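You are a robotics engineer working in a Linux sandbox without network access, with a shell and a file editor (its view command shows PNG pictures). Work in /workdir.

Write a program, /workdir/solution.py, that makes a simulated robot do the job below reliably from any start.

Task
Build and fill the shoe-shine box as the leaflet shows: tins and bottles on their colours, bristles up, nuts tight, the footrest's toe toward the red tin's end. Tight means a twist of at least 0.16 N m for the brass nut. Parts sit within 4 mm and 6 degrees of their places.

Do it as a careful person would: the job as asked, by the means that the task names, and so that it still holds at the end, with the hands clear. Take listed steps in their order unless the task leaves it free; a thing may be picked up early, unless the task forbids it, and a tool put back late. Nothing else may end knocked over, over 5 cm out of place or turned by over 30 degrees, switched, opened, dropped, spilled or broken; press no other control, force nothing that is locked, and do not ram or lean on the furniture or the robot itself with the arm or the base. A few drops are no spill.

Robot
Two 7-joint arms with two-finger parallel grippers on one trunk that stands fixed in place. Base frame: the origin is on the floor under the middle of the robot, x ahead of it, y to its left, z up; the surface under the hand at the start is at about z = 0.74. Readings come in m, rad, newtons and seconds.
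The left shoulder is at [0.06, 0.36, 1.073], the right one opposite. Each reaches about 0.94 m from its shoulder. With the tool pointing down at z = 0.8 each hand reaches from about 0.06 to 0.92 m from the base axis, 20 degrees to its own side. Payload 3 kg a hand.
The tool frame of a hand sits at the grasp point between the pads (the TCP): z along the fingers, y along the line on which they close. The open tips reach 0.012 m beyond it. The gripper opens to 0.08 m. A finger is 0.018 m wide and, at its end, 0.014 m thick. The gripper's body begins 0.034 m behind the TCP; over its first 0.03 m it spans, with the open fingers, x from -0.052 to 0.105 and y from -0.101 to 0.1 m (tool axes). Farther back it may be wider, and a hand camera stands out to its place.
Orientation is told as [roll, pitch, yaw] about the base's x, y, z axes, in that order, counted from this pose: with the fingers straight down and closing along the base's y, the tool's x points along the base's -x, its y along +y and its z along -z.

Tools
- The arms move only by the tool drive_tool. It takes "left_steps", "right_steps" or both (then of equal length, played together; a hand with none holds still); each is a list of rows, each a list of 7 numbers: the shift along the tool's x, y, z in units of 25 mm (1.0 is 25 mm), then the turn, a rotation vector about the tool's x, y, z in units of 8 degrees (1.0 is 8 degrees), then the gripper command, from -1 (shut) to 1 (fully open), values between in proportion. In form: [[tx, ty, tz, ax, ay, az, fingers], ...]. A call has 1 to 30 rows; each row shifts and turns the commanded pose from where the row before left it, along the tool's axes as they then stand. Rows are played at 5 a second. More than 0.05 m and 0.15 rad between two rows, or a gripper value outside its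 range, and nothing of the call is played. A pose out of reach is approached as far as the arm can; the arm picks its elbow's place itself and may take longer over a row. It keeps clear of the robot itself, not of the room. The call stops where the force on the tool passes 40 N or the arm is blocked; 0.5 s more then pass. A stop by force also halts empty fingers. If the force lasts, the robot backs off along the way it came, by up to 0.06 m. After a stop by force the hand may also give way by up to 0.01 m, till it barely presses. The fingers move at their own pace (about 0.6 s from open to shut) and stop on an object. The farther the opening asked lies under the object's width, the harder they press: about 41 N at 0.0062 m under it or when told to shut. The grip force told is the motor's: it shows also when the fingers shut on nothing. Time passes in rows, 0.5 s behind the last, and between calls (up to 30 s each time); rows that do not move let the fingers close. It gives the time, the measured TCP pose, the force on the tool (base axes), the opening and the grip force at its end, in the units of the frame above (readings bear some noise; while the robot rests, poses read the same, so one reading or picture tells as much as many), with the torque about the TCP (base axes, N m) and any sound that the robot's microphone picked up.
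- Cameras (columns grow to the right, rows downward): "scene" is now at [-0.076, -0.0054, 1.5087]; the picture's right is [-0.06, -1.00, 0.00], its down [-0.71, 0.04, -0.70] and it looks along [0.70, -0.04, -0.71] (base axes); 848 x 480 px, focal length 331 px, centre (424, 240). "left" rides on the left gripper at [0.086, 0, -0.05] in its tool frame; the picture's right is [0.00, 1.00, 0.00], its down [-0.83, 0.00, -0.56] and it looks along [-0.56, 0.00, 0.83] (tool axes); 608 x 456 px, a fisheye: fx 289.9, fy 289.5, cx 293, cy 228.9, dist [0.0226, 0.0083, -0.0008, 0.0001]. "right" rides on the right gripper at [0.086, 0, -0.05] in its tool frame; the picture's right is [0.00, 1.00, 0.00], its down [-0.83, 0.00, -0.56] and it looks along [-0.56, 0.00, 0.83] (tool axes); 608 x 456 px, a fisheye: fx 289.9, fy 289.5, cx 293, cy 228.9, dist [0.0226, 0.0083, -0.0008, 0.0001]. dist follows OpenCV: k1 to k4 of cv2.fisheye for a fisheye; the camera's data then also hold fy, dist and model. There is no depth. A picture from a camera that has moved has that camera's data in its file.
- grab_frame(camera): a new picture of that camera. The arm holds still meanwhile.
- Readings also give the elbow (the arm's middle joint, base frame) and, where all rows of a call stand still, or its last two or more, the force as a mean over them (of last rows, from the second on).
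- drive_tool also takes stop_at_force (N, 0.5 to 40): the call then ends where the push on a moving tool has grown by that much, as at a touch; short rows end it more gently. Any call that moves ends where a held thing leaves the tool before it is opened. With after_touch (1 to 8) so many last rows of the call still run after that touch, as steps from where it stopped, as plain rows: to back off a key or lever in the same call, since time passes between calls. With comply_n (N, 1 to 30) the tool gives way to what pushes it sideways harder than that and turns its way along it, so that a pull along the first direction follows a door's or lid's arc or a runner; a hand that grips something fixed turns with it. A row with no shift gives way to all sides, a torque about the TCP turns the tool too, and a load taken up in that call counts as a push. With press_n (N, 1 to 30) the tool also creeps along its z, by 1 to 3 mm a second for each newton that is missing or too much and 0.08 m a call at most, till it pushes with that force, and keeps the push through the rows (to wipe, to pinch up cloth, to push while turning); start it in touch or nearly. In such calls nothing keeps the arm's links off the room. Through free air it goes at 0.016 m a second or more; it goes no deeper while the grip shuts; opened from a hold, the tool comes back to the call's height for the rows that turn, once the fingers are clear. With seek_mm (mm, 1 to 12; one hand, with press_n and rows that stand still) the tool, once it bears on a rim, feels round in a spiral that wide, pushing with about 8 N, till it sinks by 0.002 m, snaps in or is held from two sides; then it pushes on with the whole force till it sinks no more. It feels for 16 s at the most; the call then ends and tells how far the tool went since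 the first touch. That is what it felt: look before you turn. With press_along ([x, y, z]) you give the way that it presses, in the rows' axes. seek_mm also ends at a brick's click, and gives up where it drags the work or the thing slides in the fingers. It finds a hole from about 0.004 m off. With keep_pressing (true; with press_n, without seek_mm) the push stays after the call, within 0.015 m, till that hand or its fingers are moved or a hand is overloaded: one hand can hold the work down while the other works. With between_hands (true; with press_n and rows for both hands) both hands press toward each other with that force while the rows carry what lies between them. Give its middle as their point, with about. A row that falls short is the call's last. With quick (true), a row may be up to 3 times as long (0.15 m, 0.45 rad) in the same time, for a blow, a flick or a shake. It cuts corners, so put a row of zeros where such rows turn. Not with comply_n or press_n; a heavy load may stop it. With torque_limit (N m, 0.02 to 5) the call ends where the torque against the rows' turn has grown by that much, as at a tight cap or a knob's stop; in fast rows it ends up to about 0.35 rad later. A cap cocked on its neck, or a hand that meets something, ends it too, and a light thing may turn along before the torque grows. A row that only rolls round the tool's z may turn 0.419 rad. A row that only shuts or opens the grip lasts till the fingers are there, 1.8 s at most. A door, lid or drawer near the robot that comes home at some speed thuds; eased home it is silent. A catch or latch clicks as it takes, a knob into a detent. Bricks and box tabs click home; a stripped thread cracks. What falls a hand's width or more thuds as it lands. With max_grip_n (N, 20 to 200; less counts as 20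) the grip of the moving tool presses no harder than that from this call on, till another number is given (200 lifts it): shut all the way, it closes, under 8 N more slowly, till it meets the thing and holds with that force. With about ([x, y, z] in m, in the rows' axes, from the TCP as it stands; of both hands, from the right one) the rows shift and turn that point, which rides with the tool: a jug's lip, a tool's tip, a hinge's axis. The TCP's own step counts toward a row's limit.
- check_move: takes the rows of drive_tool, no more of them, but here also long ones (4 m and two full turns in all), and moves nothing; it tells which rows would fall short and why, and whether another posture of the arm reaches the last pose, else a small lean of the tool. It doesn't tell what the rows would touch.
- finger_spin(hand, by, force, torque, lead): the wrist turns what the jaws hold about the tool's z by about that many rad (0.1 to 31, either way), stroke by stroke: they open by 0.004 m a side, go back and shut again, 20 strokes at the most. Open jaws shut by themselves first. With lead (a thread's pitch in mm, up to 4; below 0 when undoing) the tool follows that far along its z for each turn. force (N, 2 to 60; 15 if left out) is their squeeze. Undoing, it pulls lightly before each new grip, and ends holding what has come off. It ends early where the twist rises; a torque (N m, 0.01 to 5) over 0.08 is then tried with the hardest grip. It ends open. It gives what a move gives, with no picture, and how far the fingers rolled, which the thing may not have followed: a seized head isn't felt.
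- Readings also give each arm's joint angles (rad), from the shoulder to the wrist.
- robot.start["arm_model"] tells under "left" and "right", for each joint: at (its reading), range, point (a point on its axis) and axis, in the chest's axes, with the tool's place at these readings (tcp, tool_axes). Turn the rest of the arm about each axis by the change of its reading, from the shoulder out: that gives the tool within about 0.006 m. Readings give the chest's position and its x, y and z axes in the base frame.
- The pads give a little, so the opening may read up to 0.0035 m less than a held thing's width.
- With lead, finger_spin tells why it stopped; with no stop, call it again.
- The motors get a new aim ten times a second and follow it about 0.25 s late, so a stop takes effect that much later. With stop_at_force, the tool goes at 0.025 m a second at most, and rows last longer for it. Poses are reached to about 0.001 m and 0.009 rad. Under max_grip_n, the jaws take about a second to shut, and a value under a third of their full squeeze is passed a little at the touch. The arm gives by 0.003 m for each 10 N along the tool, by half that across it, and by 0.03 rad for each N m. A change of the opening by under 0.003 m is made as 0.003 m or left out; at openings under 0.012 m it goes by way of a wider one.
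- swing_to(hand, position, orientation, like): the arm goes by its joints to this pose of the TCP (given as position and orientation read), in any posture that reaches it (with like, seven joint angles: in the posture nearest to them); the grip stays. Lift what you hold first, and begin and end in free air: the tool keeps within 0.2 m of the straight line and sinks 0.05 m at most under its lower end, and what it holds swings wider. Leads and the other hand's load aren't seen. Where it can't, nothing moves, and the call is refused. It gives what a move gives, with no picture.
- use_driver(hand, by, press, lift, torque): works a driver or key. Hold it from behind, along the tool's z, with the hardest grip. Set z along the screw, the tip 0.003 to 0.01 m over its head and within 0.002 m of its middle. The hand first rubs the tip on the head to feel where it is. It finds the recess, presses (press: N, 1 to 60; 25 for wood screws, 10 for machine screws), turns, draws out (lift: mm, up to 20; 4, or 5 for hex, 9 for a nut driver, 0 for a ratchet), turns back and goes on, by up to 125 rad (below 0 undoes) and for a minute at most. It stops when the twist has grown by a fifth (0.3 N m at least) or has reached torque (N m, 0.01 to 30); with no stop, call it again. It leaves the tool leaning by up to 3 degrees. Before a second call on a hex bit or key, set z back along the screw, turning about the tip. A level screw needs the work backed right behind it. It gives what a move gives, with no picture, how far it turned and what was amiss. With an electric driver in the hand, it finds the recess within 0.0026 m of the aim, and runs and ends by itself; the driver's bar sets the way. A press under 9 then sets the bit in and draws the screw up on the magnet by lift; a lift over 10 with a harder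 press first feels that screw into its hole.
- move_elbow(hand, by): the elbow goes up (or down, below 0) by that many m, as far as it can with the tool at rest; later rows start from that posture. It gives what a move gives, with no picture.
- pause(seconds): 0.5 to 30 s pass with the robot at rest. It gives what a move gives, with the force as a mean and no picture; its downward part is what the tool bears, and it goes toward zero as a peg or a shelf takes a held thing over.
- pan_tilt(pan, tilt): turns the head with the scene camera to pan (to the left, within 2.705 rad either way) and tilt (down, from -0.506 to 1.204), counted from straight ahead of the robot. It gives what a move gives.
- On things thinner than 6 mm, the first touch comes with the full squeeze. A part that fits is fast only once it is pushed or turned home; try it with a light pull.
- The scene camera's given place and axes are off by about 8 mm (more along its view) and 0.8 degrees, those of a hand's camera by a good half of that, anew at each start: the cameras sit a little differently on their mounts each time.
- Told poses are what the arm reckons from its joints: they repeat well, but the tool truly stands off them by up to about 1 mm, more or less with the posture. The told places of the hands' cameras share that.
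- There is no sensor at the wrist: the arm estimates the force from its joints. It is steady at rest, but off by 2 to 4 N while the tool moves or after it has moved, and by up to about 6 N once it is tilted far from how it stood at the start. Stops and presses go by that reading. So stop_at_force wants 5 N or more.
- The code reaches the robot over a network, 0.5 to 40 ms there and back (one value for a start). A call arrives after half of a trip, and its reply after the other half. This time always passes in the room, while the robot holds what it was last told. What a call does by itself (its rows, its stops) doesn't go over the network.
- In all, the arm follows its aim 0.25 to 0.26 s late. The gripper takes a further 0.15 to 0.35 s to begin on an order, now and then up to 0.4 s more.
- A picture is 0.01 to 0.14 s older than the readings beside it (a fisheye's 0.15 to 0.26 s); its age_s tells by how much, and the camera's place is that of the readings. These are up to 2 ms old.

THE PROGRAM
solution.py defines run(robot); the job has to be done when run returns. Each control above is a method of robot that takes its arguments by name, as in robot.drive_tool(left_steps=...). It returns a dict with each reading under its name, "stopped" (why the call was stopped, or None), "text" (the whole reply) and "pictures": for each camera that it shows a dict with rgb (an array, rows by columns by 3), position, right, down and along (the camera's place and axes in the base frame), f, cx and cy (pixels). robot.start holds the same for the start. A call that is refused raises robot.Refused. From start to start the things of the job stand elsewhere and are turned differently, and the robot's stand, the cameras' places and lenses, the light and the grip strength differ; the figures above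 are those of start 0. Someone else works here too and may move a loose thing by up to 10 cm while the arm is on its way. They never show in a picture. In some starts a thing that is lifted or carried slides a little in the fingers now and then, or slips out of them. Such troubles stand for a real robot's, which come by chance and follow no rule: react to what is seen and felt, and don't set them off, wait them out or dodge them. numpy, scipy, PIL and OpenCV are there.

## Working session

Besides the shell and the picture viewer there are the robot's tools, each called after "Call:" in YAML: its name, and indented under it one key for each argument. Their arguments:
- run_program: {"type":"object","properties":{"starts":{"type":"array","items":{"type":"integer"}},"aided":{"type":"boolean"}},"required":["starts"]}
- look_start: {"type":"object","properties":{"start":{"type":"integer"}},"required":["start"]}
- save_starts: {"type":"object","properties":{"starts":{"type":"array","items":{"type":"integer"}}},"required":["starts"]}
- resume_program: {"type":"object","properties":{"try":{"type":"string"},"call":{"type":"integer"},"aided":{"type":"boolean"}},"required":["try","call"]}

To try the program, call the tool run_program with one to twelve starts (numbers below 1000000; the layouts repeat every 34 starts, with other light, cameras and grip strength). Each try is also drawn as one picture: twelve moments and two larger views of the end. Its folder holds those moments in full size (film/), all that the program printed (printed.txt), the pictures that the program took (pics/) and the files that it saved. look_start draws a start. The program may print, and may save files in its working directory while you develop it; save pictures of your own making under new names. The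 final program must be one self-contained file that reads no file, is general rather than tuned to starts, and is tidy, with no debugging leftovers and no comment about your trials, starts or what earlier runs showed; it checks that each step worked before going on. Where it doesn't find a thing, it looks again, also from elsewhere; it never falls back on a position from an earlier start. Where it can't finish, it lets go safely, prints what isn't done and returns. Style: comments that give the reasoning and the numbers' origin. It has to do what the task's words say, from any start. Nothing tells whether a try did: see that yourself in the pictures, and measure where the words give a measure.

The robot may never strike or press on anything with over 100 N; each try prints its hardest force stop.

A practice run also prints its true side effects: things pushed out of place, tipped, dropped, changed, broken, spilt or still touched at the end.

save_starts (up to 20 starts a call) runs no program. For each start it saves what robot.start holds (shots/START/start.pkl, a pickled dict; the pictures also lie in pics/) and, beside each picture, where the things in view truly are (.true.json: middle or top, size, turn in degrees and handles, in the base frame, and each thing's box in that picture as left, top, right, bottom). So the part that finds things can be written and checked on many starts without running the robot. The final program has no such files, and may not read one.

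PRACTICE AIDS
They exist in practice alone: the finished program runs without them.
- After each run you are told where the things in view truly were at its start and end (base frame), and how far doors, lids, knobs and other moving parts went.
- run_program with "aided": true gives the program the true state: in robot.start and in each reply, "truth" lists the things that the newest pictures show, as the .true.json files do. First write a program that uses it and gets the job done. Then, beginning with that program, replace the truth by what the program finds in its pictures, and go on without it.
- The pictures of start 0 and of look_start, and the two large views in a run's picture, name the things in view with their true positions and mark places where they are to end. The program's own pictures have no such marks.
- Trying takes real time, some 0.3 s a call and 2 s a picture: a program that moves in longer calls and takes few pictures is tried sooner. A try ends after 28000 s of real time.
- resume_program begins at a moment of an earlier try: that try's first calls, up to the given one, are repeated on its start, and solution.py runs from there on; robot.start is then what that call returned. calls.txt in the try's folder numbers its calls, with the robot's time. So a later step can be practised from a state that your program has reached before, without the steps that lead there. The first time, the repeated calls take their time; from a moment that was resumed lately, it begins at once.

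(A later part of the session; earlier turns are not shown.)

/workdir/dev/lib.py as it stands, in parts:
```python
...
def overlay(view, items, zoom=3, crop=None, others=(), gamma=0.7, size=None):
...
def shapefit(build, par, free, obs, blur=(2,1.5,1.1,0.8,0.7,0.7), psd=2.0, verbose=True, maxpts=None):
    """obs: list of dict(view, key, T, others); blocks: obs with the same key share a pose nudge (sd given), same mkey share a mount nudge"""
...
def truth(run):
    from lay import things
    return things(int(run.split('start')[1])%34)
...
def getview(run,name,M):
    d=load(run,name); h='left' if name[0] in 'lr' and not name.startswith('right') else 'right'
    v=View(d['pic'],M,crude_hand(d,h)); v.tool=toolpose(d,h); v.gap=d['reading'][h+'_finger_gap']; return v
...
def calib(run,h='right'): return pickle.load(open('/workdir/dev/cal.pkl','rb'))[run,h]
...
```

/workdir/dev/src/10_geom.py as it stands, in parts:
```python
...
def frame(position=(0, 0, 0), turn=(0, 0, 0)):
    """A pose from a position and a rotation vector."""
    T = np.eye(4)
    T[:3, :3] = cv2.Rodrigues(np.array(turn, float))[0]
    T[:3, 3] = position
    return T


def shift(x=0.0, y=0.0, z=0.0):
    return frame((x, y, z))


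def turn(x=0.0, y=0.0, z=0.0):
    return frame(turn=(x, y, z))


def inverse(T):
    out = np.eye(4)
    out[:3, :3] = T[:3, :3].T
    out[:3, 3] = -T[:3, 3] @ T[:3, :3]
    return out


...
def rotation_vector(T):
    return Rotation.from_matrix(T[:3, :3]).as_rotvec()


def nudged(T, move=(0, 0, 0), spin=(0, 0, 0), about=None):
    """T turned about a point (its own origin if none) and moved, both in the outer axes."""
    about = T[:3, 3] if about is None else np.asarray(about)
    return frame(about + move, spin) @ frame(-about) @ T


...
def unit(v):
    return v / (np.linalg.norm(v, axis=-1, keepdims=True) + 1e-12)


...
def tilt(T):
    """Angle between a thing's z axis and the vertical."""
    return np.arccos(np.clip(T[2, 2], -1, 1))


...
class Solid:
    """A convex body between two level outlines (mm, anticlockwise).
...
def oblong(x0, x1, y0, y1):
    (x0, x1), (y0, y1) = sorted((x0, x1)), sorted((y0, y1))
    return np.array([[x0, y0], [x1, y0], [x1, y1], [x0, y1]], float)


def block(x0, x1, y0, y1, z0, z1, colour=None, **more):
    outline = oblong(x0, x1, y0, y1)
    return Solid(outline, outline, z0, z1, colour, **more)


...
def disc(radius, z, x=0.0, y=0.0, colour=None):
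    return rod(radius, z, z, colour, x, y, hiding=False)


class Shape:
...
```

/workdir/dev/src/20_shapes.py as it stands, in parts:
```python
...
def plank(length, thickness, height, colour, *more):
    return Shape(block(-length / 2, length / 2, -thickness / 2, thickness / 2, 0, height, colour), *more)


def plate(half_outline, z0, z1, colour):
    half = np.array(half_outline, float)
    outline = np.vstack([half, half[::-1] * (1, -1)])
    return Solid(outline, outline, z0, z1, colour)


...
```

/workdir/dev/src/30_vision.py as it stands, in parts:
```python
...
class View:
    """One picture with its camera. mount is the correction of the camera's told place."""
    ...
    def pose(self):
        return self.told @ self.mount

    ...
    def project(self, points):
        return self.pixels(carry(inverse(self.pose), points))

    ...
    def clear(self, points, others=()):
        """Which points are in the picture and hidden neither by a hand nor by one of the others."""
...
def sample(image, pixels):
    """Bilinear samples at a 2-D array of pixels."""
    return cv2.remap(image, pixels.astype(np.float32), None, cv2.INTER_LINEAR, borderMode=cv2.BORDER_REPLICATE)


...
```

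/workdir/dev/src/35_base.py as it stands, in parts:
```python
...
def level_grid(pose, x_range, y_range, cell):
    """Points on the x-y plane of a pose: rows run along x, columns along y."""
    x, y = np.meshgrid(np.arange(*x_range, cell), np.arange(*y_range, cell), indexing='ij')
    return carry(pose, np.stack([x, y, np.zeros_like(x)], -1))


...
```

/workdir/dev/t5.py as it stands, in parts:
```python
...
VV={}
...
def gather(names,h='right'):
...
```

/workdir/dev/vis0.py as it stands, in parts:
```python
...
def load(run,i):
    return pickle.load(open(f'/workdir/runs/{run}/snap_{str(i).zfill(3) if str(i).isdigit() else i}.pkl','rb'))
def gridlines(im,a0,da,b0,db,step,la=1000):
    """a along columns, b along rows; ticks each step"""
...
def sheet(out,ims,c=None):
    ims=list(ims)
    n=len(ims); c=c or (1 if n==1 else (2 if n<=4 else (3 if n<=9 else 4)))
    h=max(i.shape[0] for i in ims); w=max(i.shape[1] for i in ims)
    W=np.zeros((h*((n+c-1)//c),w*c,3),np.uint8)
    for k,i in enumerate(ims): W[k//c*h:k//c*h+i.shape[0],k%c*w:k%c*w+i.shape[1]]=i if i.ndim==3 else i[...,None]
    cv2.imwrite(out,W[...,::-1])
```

View /tmp/a.png

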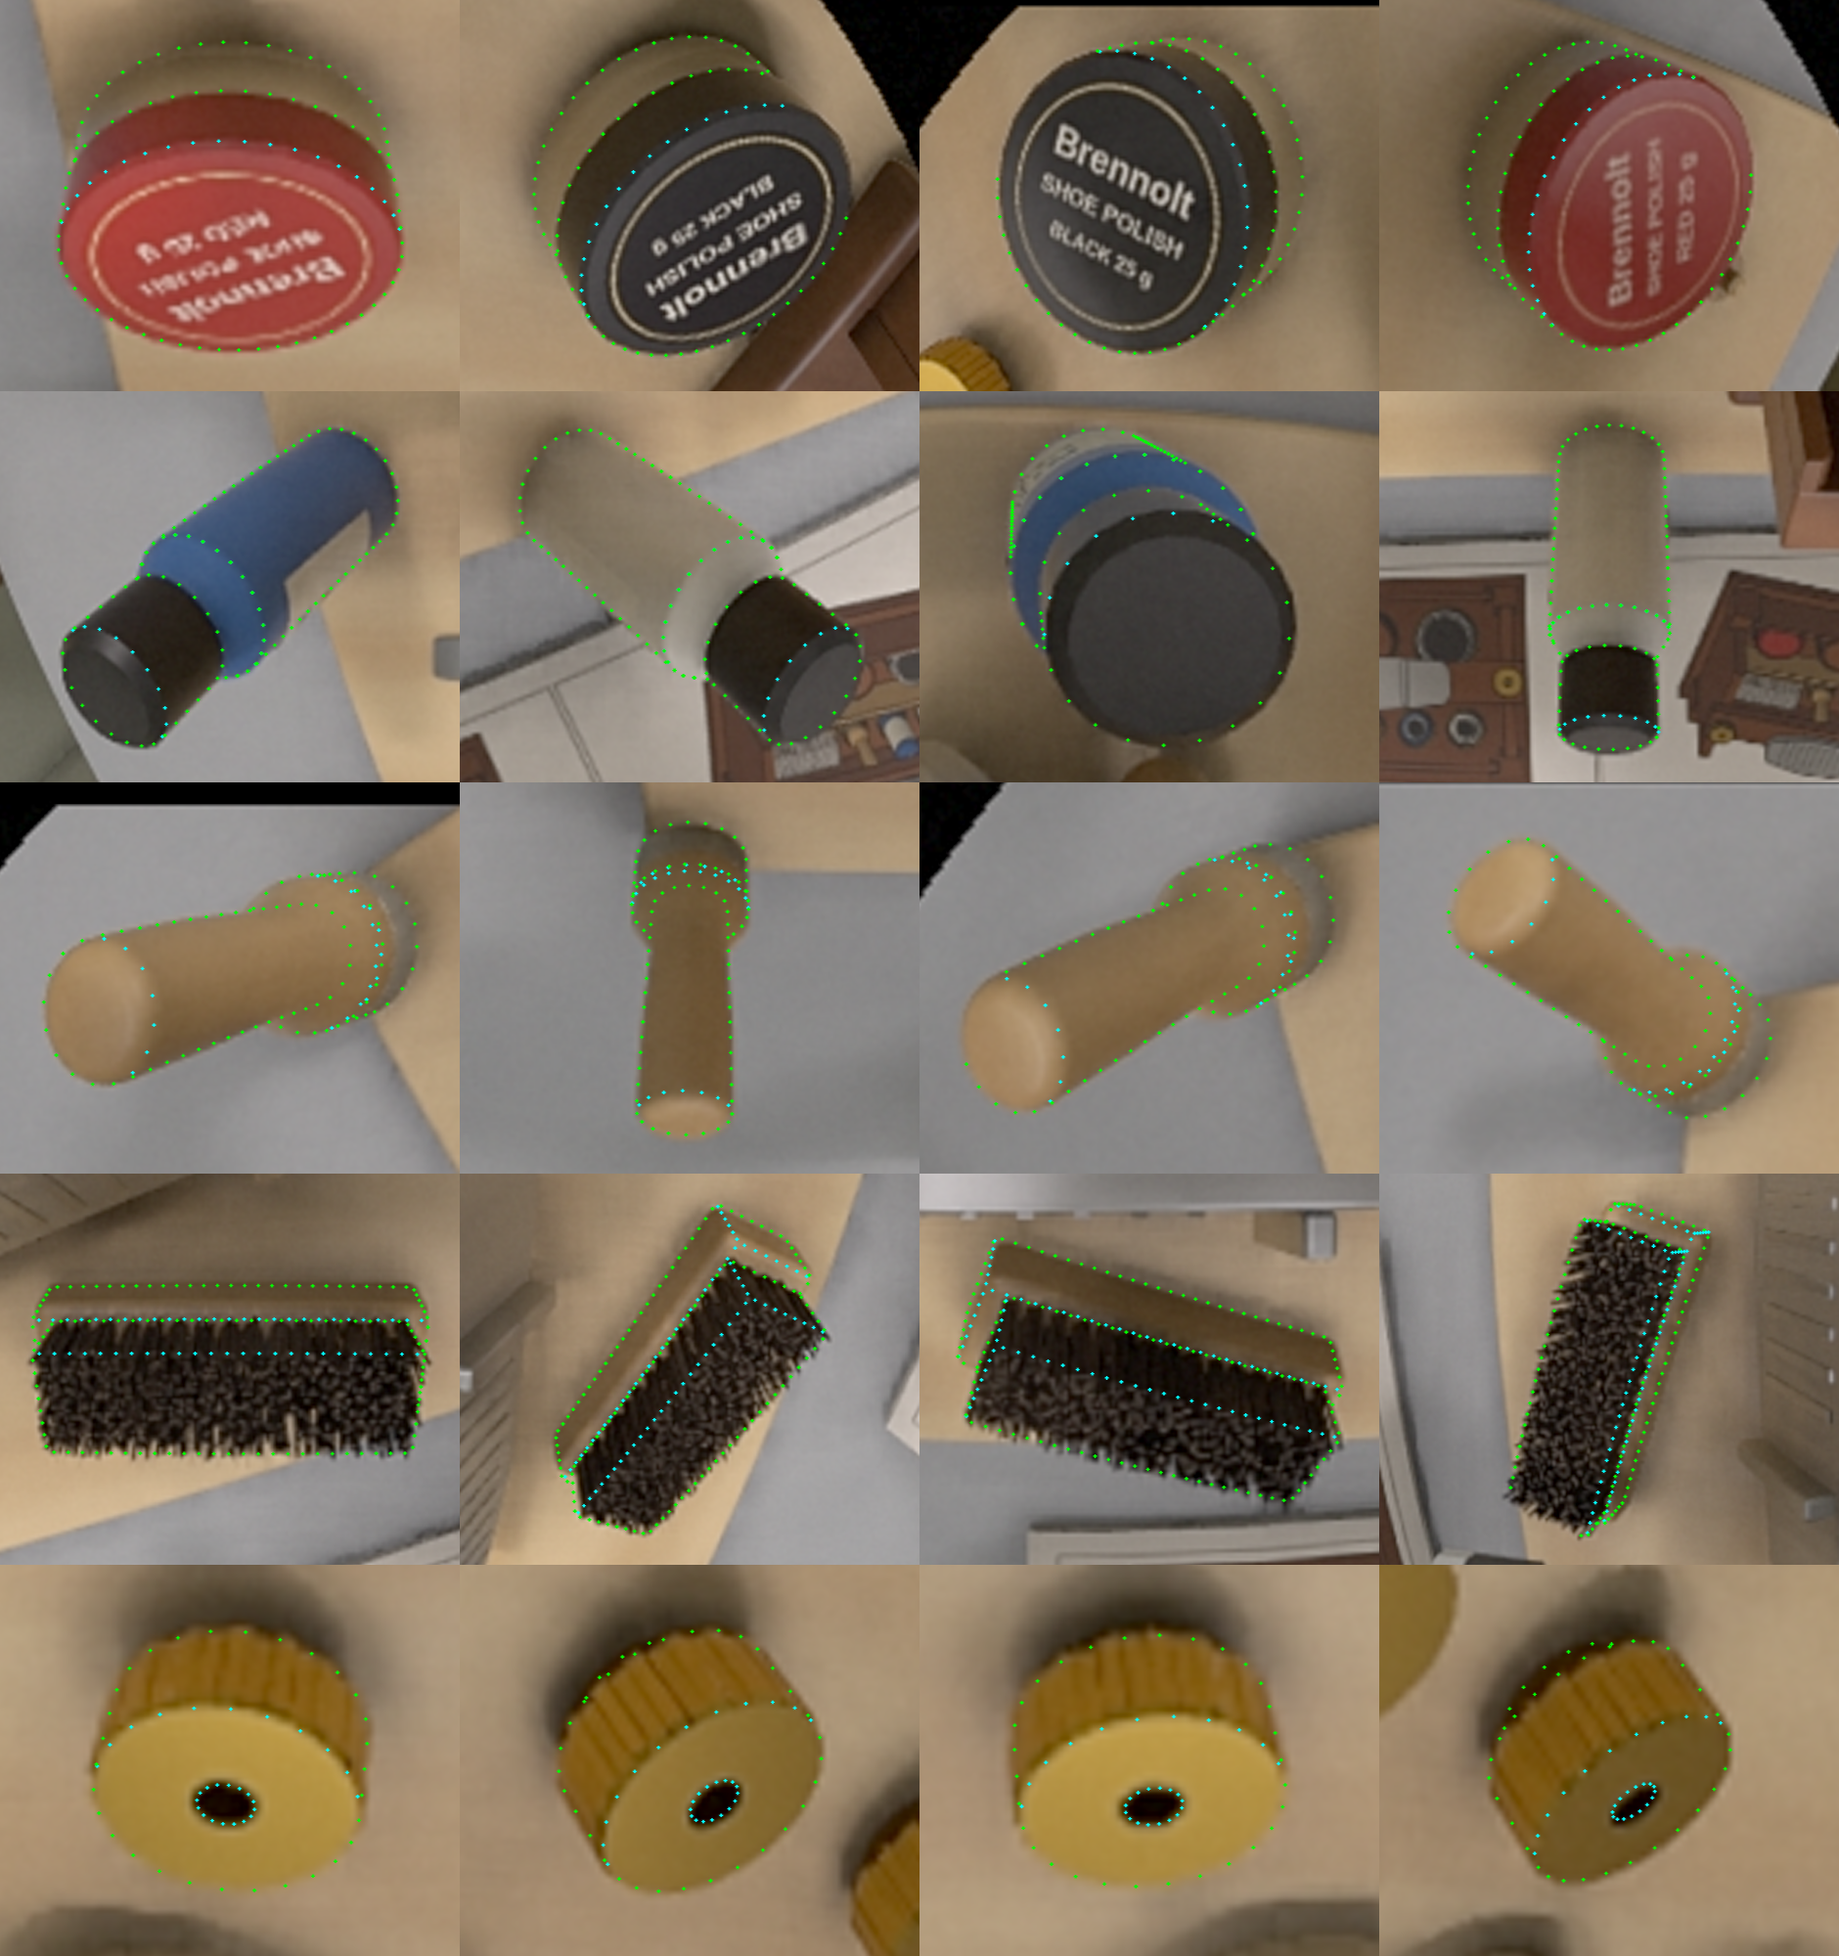

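```bash
cd /workdir/dev; cat > t6.py <<'EOF'
from t5 import *
def build(pr,pz,px,bx0,bx1,by,bz,pt,x0,y0,x1,y1,x2,y2,x3,y3,x4,y4,x5,y5,h0,h1,hy,hz):
    return Shape(rod(pr,-pz,0,None,px),rod(pr,-pz,0,None,-px),block(bx0,bx1,-by,by,0,bz),plate([(x0,y0),(x1,y1),(x2,y2),(x3,y3),(x4,y4),(x5,y5)],bz,pt,None),block(h0,h1,-hy,hy,pt,hz))
par=dict(pr=3.6,pz=11,px=30,bx0=-38,bx1=38,by=10,bz=18,pt=26,x0=77,y0=10,x1=68,y1=18,x2=20,y2=26.5,x3=-20,y3=25,x4=-68,y4=22,x5=-76,y5=14,h0=-42,h1=-37,hy=21,hz=35)
run='007_start6'; B,M=calib(run); G=VV[run,'right'][6:]
S=build(**par)
t=[t for t in truth(run) if t['name']=='cast footrest'][0]
P=shift(*t['centre'])@turn(z=t['yaw']*DEG)@turn(x=-58*DEG)@frame(-S.centre)
x,e,s=fit([(v,S,lambda x:nudged(P,x[:3],x[3:])) for v in G],[.005]*3+[.05]*3,5); print(x,s)
P=nudged(P,x[:3],x[3:])
if __name__=='__main__':
    B,M,_=pickle.load(open('b1.pkl','rb'))
    ims=[overlay(G[g],[(S,P)],size=(940,500)) for g in (0,5,4,9)]
    for i in (20,21):
        d=load('004_start0',i); v=View(d['pic'],M)
        im=v.smooth; 
        from vis0 import Cam,gridlines
        c=Cam(d['pic'],np.r_[M[:3,3],rotation_vector(M)])
        im=c.top(.655-.04,.655+.04,-.382-.09,-.382+.09,.793,0.0002); ims.append(gridlines(im,-.09,.0002,.04,-.0002,.01))
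    sheet('/tmp/a.png',ims,2)
EOF
python3 t6.py
```

```text
[ 0.002 -0.    -0.    -0.094  0.002 -0.015] 0.28913945198838276
```

View /tmp/a.png

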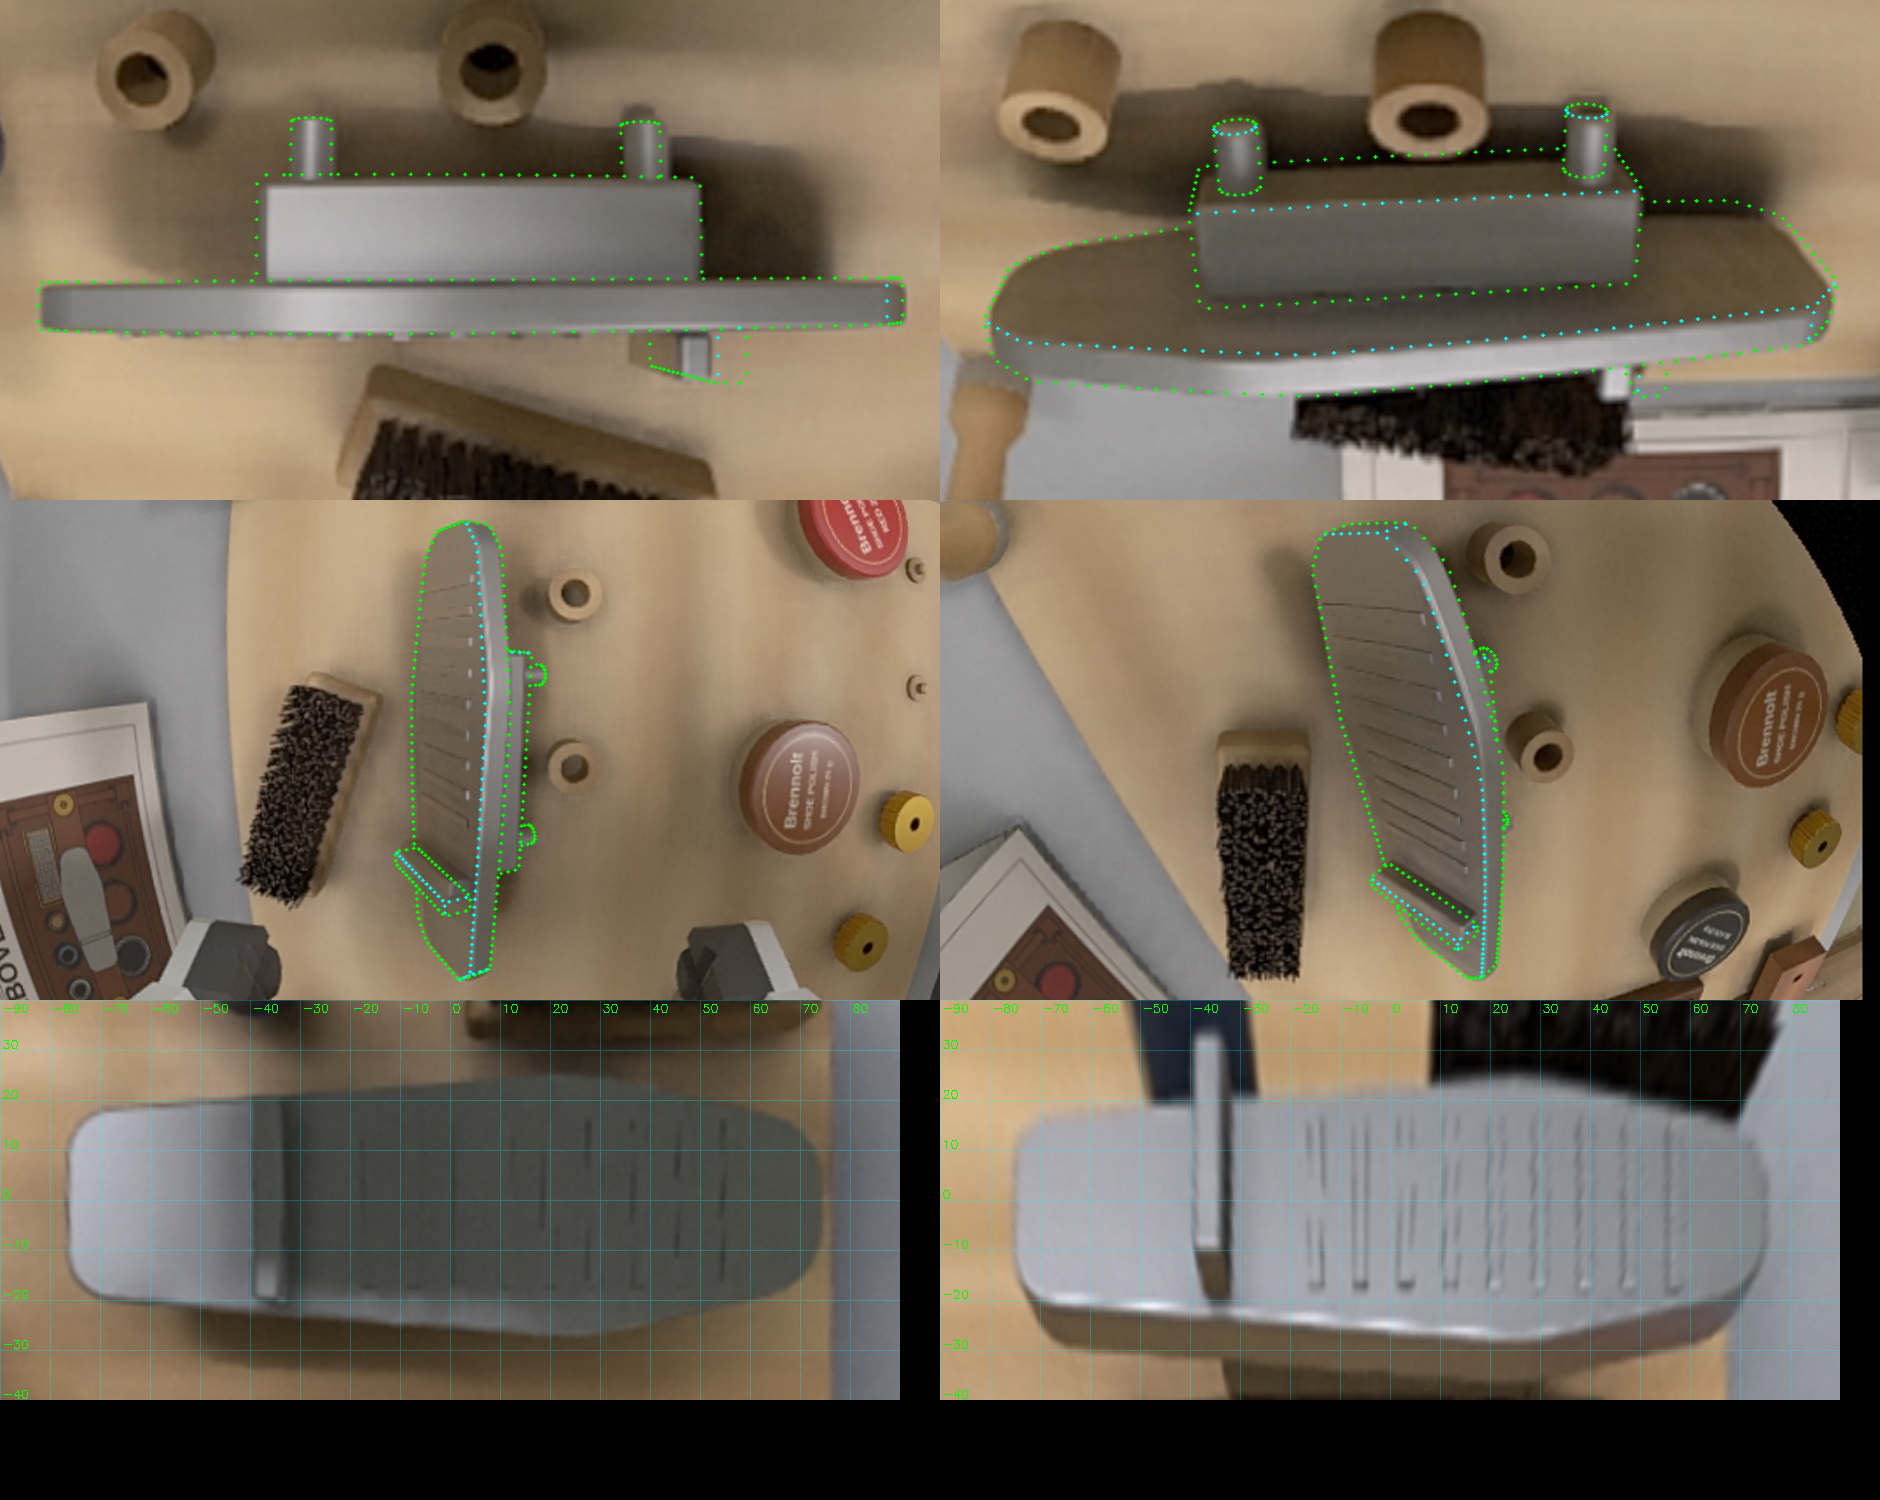

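```bash
cd /workdir/dev; cat > t7.py <<'EOF'
from t6 import *
def build(pr,pz,bx,by,bz,pt,x0,y0,x1,y1,x2,y2,x3,y3,x4,y4,x5,y5,x6,y6,h0,h1,hy,hz):
    return Shape(rod(pr,-pz,0,None,30),rod(pr,-pz,0,None,-30),block(-bx,bx,-by,by,0,bz),plate([(x0,y0),(x1,y1),(x2,y2),(x3,y3),(x4,y4),(x5,y5),(x6,y6)],bz,pt,None),block(h0,h1,-hy,hy,pt,hz))
par=dict(pr=3.8,pz=12,bx=37,by=9,bz=17,pt=25,x0=76,y0=5,x1=71,y1=15,x2=62,y2=18.5,x3=30,y3=26,x4=22,y4=26,x5=-70,y5=18.7,x6=-75.5,y6=11,h0=-37,h1=-32,hy=19,hz=34)
obs=[o for o in gather(('footrest',)) if '12' not in o['run']]
for o in obs: o['sd']=[.002,.002,.002,.005,.005,.01]
obs+=[dict(view=v,T=P,key='tip',sd=[.003]*3+[.03]*3,others=[]) for v in VV[run,'right']]*3
par=shapefit(build,par,list(par),obs,blur=(1.5,1.2,.9,.7,.6,.5,.5),psd=1.0)
print(P, tilt(P)/DEG)
print([ (inverse(calib(o['run'])[0])@o['T'])[:3,3]*1000 for o in obs[:-60:6] if 'run' in o])
S=build(**par)
ims=[overlay(G[g],[(S,P)],size=(940,500)) for g in (0,5)]
for names,h,build,par in (
 (('side board',),'left',lambda l,t,z:plank(l,t,z,None),dict(l=230,t=6,z=42)),
 (('divider',),'left',lambda l,t,z:plank(l,t,z,None),dict(l=233,t=6,z=32)),
 (('end board',),'left',lambda l,t,z,r,z1:plank(l,t,z,None,rod(r,z,z1)),dict(l=133,t=12,z=120,r=3,z1=138)),
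 (('bridge',),'right',lambda l,t,z,r,r2,a,b:plank(l,t,z,None,disc(r,z,a),disc(r,z,-a),disc(r2,z,b),disc(r2,z,-b)),dict(l=286,t=36,z=14,r=3.5,r2=4.2,a=128,b=30))):
    obs=gather(names,h); print(names)
    par=shapefit(build,par,list(par),obs,blur=(1.0,.7,.6,.5,.5)); S=build(**par)
    o=obs[1 if h=='left' else 4]; ims.append(overlay(o['view'],[(S,o['T'])],size=(940,500)))
sheet('/tmp/a.png',ims,2)
EOF
python3 t7.py
```

```text
[ 0.002 -0.    -0.    -0.094  0.002 -0.015] 0.28913945198838276
support 0.492 pr=1.94(0.06) pz=11.74(0.09) bx=37.15(0.06) by=6.82(0.07) bz=18.43(0.04) pt=25.39(0.04) x0=77.37(0.08) y0=7.68(0.25) x1=72.41(0.22) y1=15.95(0.18) x2=62.63(0.81) y2=19.08(0.21) x3=30.89(0.48) y3=26.02(0.10) x4=22.06(0.96) y4=25.71(0.08) x5=-69.94(0.18) y5=18.64(0.05) x6=-73.94(0.08) y6=11.80(0.30) h0=-35.08(0.07) h1=-31.06(0.07) hy=19.16(0.08) hz=33.28(0.06)
[[-0.036  0.535  0.844  0.728]
 [-0.997 -0.072  0.004 -0.452]
 [ 0.063 -0.842  0.536  0.764]
 [ 0.     0.     0.     1.   ]] 57.570872469980294
[array([  -0.414, -340.137,   -0.723]), array([   0.029, -339.885,    0.002]), array([  -1.793, -340.261,   -0.526]), array([  -0.771, -340.175,   -0.739]), array([  -1.711, -340.166,   -1.32 ]), array([  -0.159, -339.941,   -0.359]), array([  -0.687, -340.477,   -0.896]), array([   0.591, -339.933,   -0.467]), array([  -1.328, -340.335,   -0.843]), array([  -0.944, -339.974,   -0.406])]
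('side board',)
support 0.485 l=228.86(0.11) t=5.50(0.02) z=41.23(0.05)
('divider',)
support 0.475 l=232.72(0.22) t=5.49(0.03) z=29.62(0.12)
('end board',)
support 0.365 l=131.85(0.06) t=10.95(0.07) z=120.31(0.06) r=1.99(0.04) z1=137.34(0.09)
('bridge',)
support 0.484 l=286.11(0.10) t=36.06(0.03) z=13.22(0.07) r=3.39(0.03) r2=4.09(0.03) a=127.98(0.06) b=30.01(0.05)
```

View /tmp/a.png

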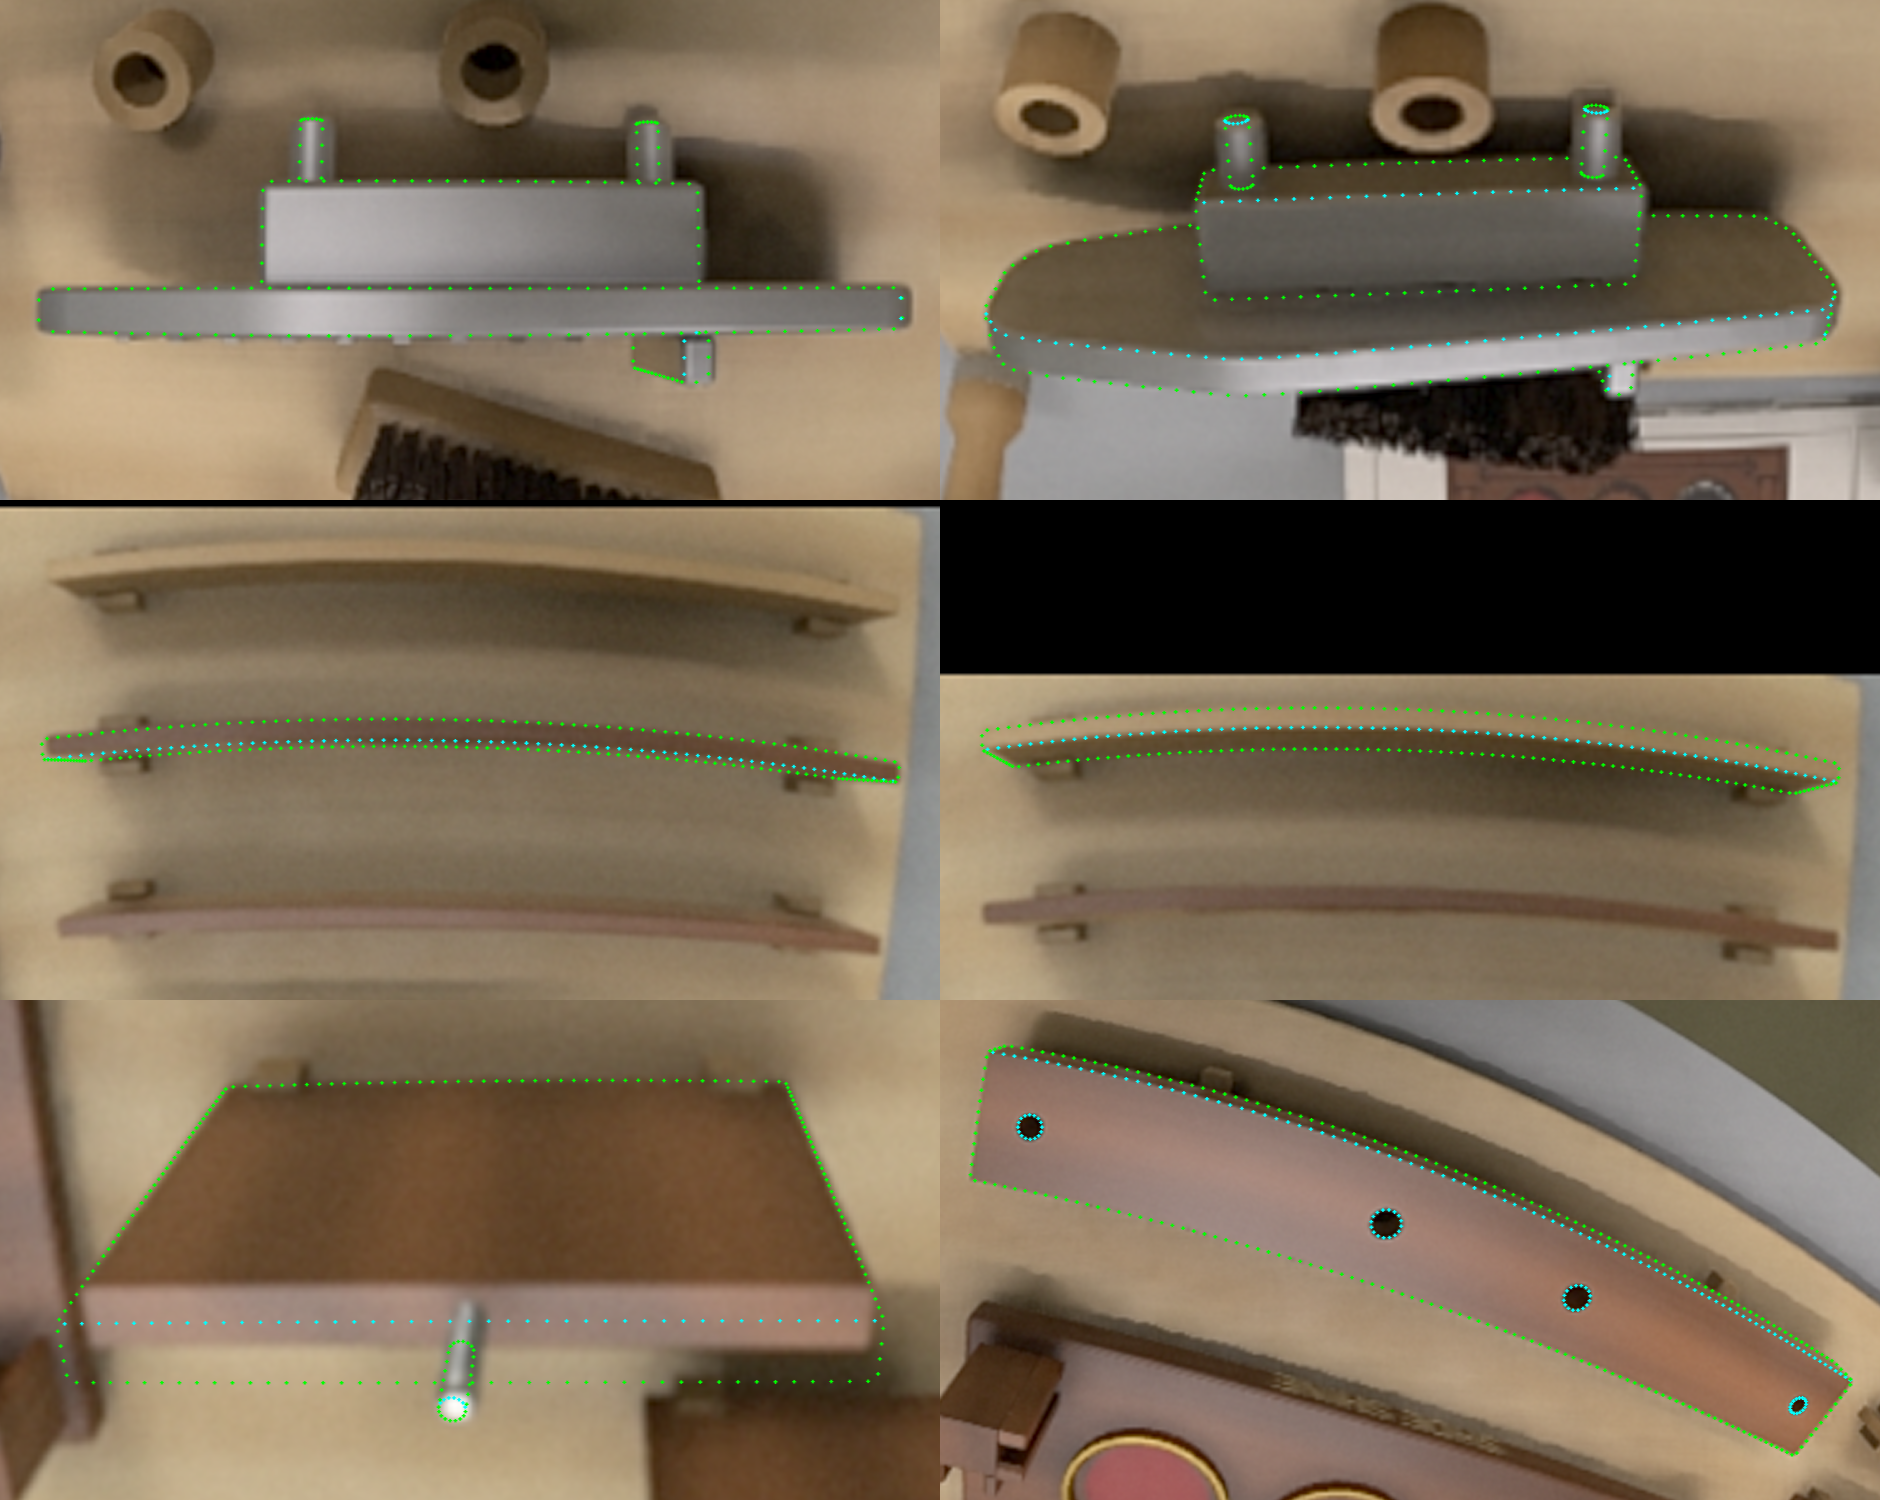

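```bash
cd /workdir/dev; cat > t8.py <<'EOF'
from t5 import *
from vis0 import gridlines
build=lambda l,t,z,r,z1:plank(l,t,z,None,rod(r,z,z1)); par=dict(l=132,t=12,z=110,r=3,z1=138)
obs=gather(('end board',),'left'); par=shapefit(build,par,list(par),obs,blur=(2,1.5,1.0,.7,.6,.5,.5))
def ortho(run,z,cell=0.001):
    ims=[]
    for h in ('right','left'):
        B,_=calib(run,h)
        g=level_grid(B@shift(z=z),(-.3,.4),(-.6,.62),cell)
        for v in VV[run,h][:6]:
            im=sample(v.smooth,v.project(g)); c=v.clear(g.reshape(-1,3)).reshape(g.shape[:2])
            d=unit(g-v.pose[:3,3])[...,2]*-1*c; ims.append((im,d))
    k=np.argmax([d for _,d in ims],0); im=np.take_along_axis(np.array([i for i,_ in ims]),k[None,...,None],0)[0]
    return gridlines(im[::-1,::-1].astype(np.uint8),.62,-cell,.4,-cell,.05)
sheet('/tmp/a.png',[ortho(r,-.014) for r in ('009_start0','009_start10')],1)
EOF
python3 t8.py
```

```text
support 0.584 l=131.80(0.05) t=11.48(0.03) z=108.96(0.04) r=1.99(0.03) z1=137.12(0.09)
```

View /tmp/a.png

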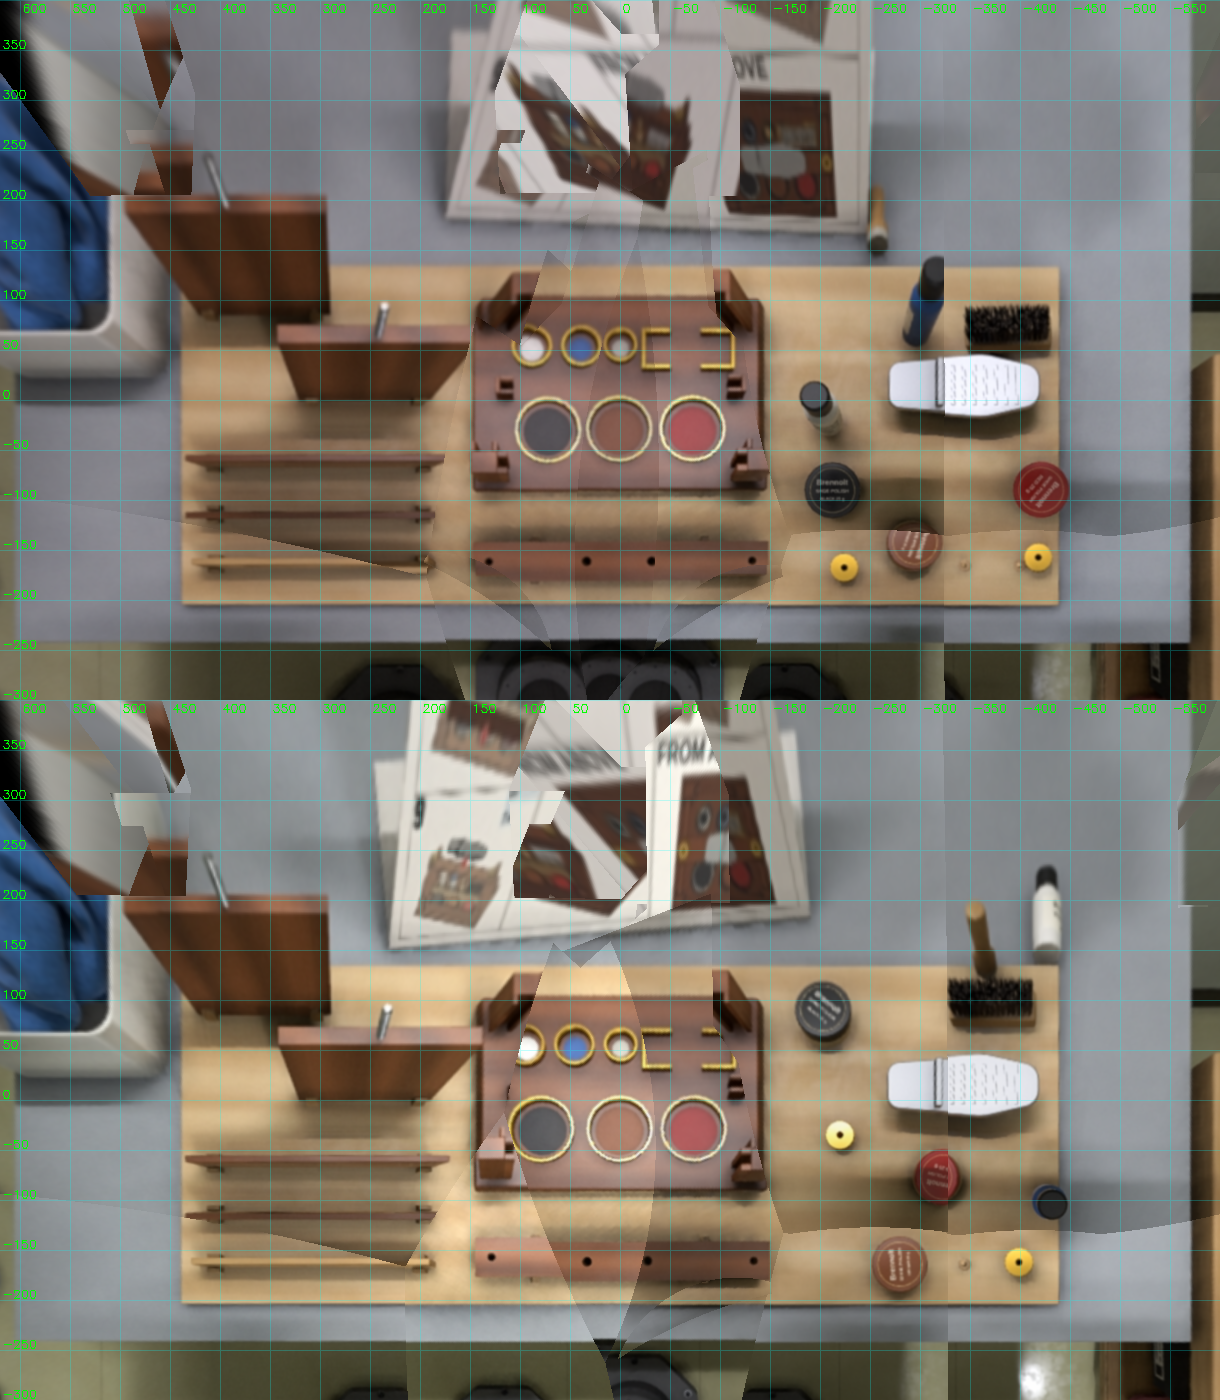

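```bash
cd /workdir/dev; cat > t9.py <<'EOF'
from t5 import *
def build(w,h,tx,d): return Shape(Solid(oblong(0,d,-w,w),oblong(tx,tx+3,-w,w),0,h))
par=dict(w=215,h=280,tx=95,d=190)
S=build(**par); ims=[]; obs=[]
for run,(x,y,a) in (('009_start0',(178,-38,-2)),('009_start10',(170,21,4.3))):
    B,_=calib(run); T=B@frame((x*MM,y*MM,-.026),(0,0,a*DEG))
    vs=VV[run,'right'][:6]+VV[run,'left']+[getview(run,n,calib(run)[1]) for n in ('right_c1','right_c3')]
    sv=View(load(run,'scene')['pic'],np.eye(4))
    x_,e,s=fit([(sv,BASE,lambda x:nudged(B,x))],[.02]*3,6); sv.told=frame(-x_)@sv.told
    obs+=[dict(view=v,T=T,key=run,sd=[.003,.003,.001,1e-4,1e-4,.01]) for v in vs+[sv]]
par=shapefit(build,par,list(par),obs,blur=(8,6,4,3,2,1.5,1,1),psd=15); S=build(**par)
sheet('/tmp/a.png',[overlay(o['view'],[(S,o['T'])],size=(620,480)) for o in (obs[13],obs[11],obs[6],obs[27],obs[25],obs[18])],3)
EOF
python3 t9.py
```

```text
support 0.627 w=209.89(0.17) h=265.24(1.01) tx=145.03(1.62) d=186.25(13.40)
```

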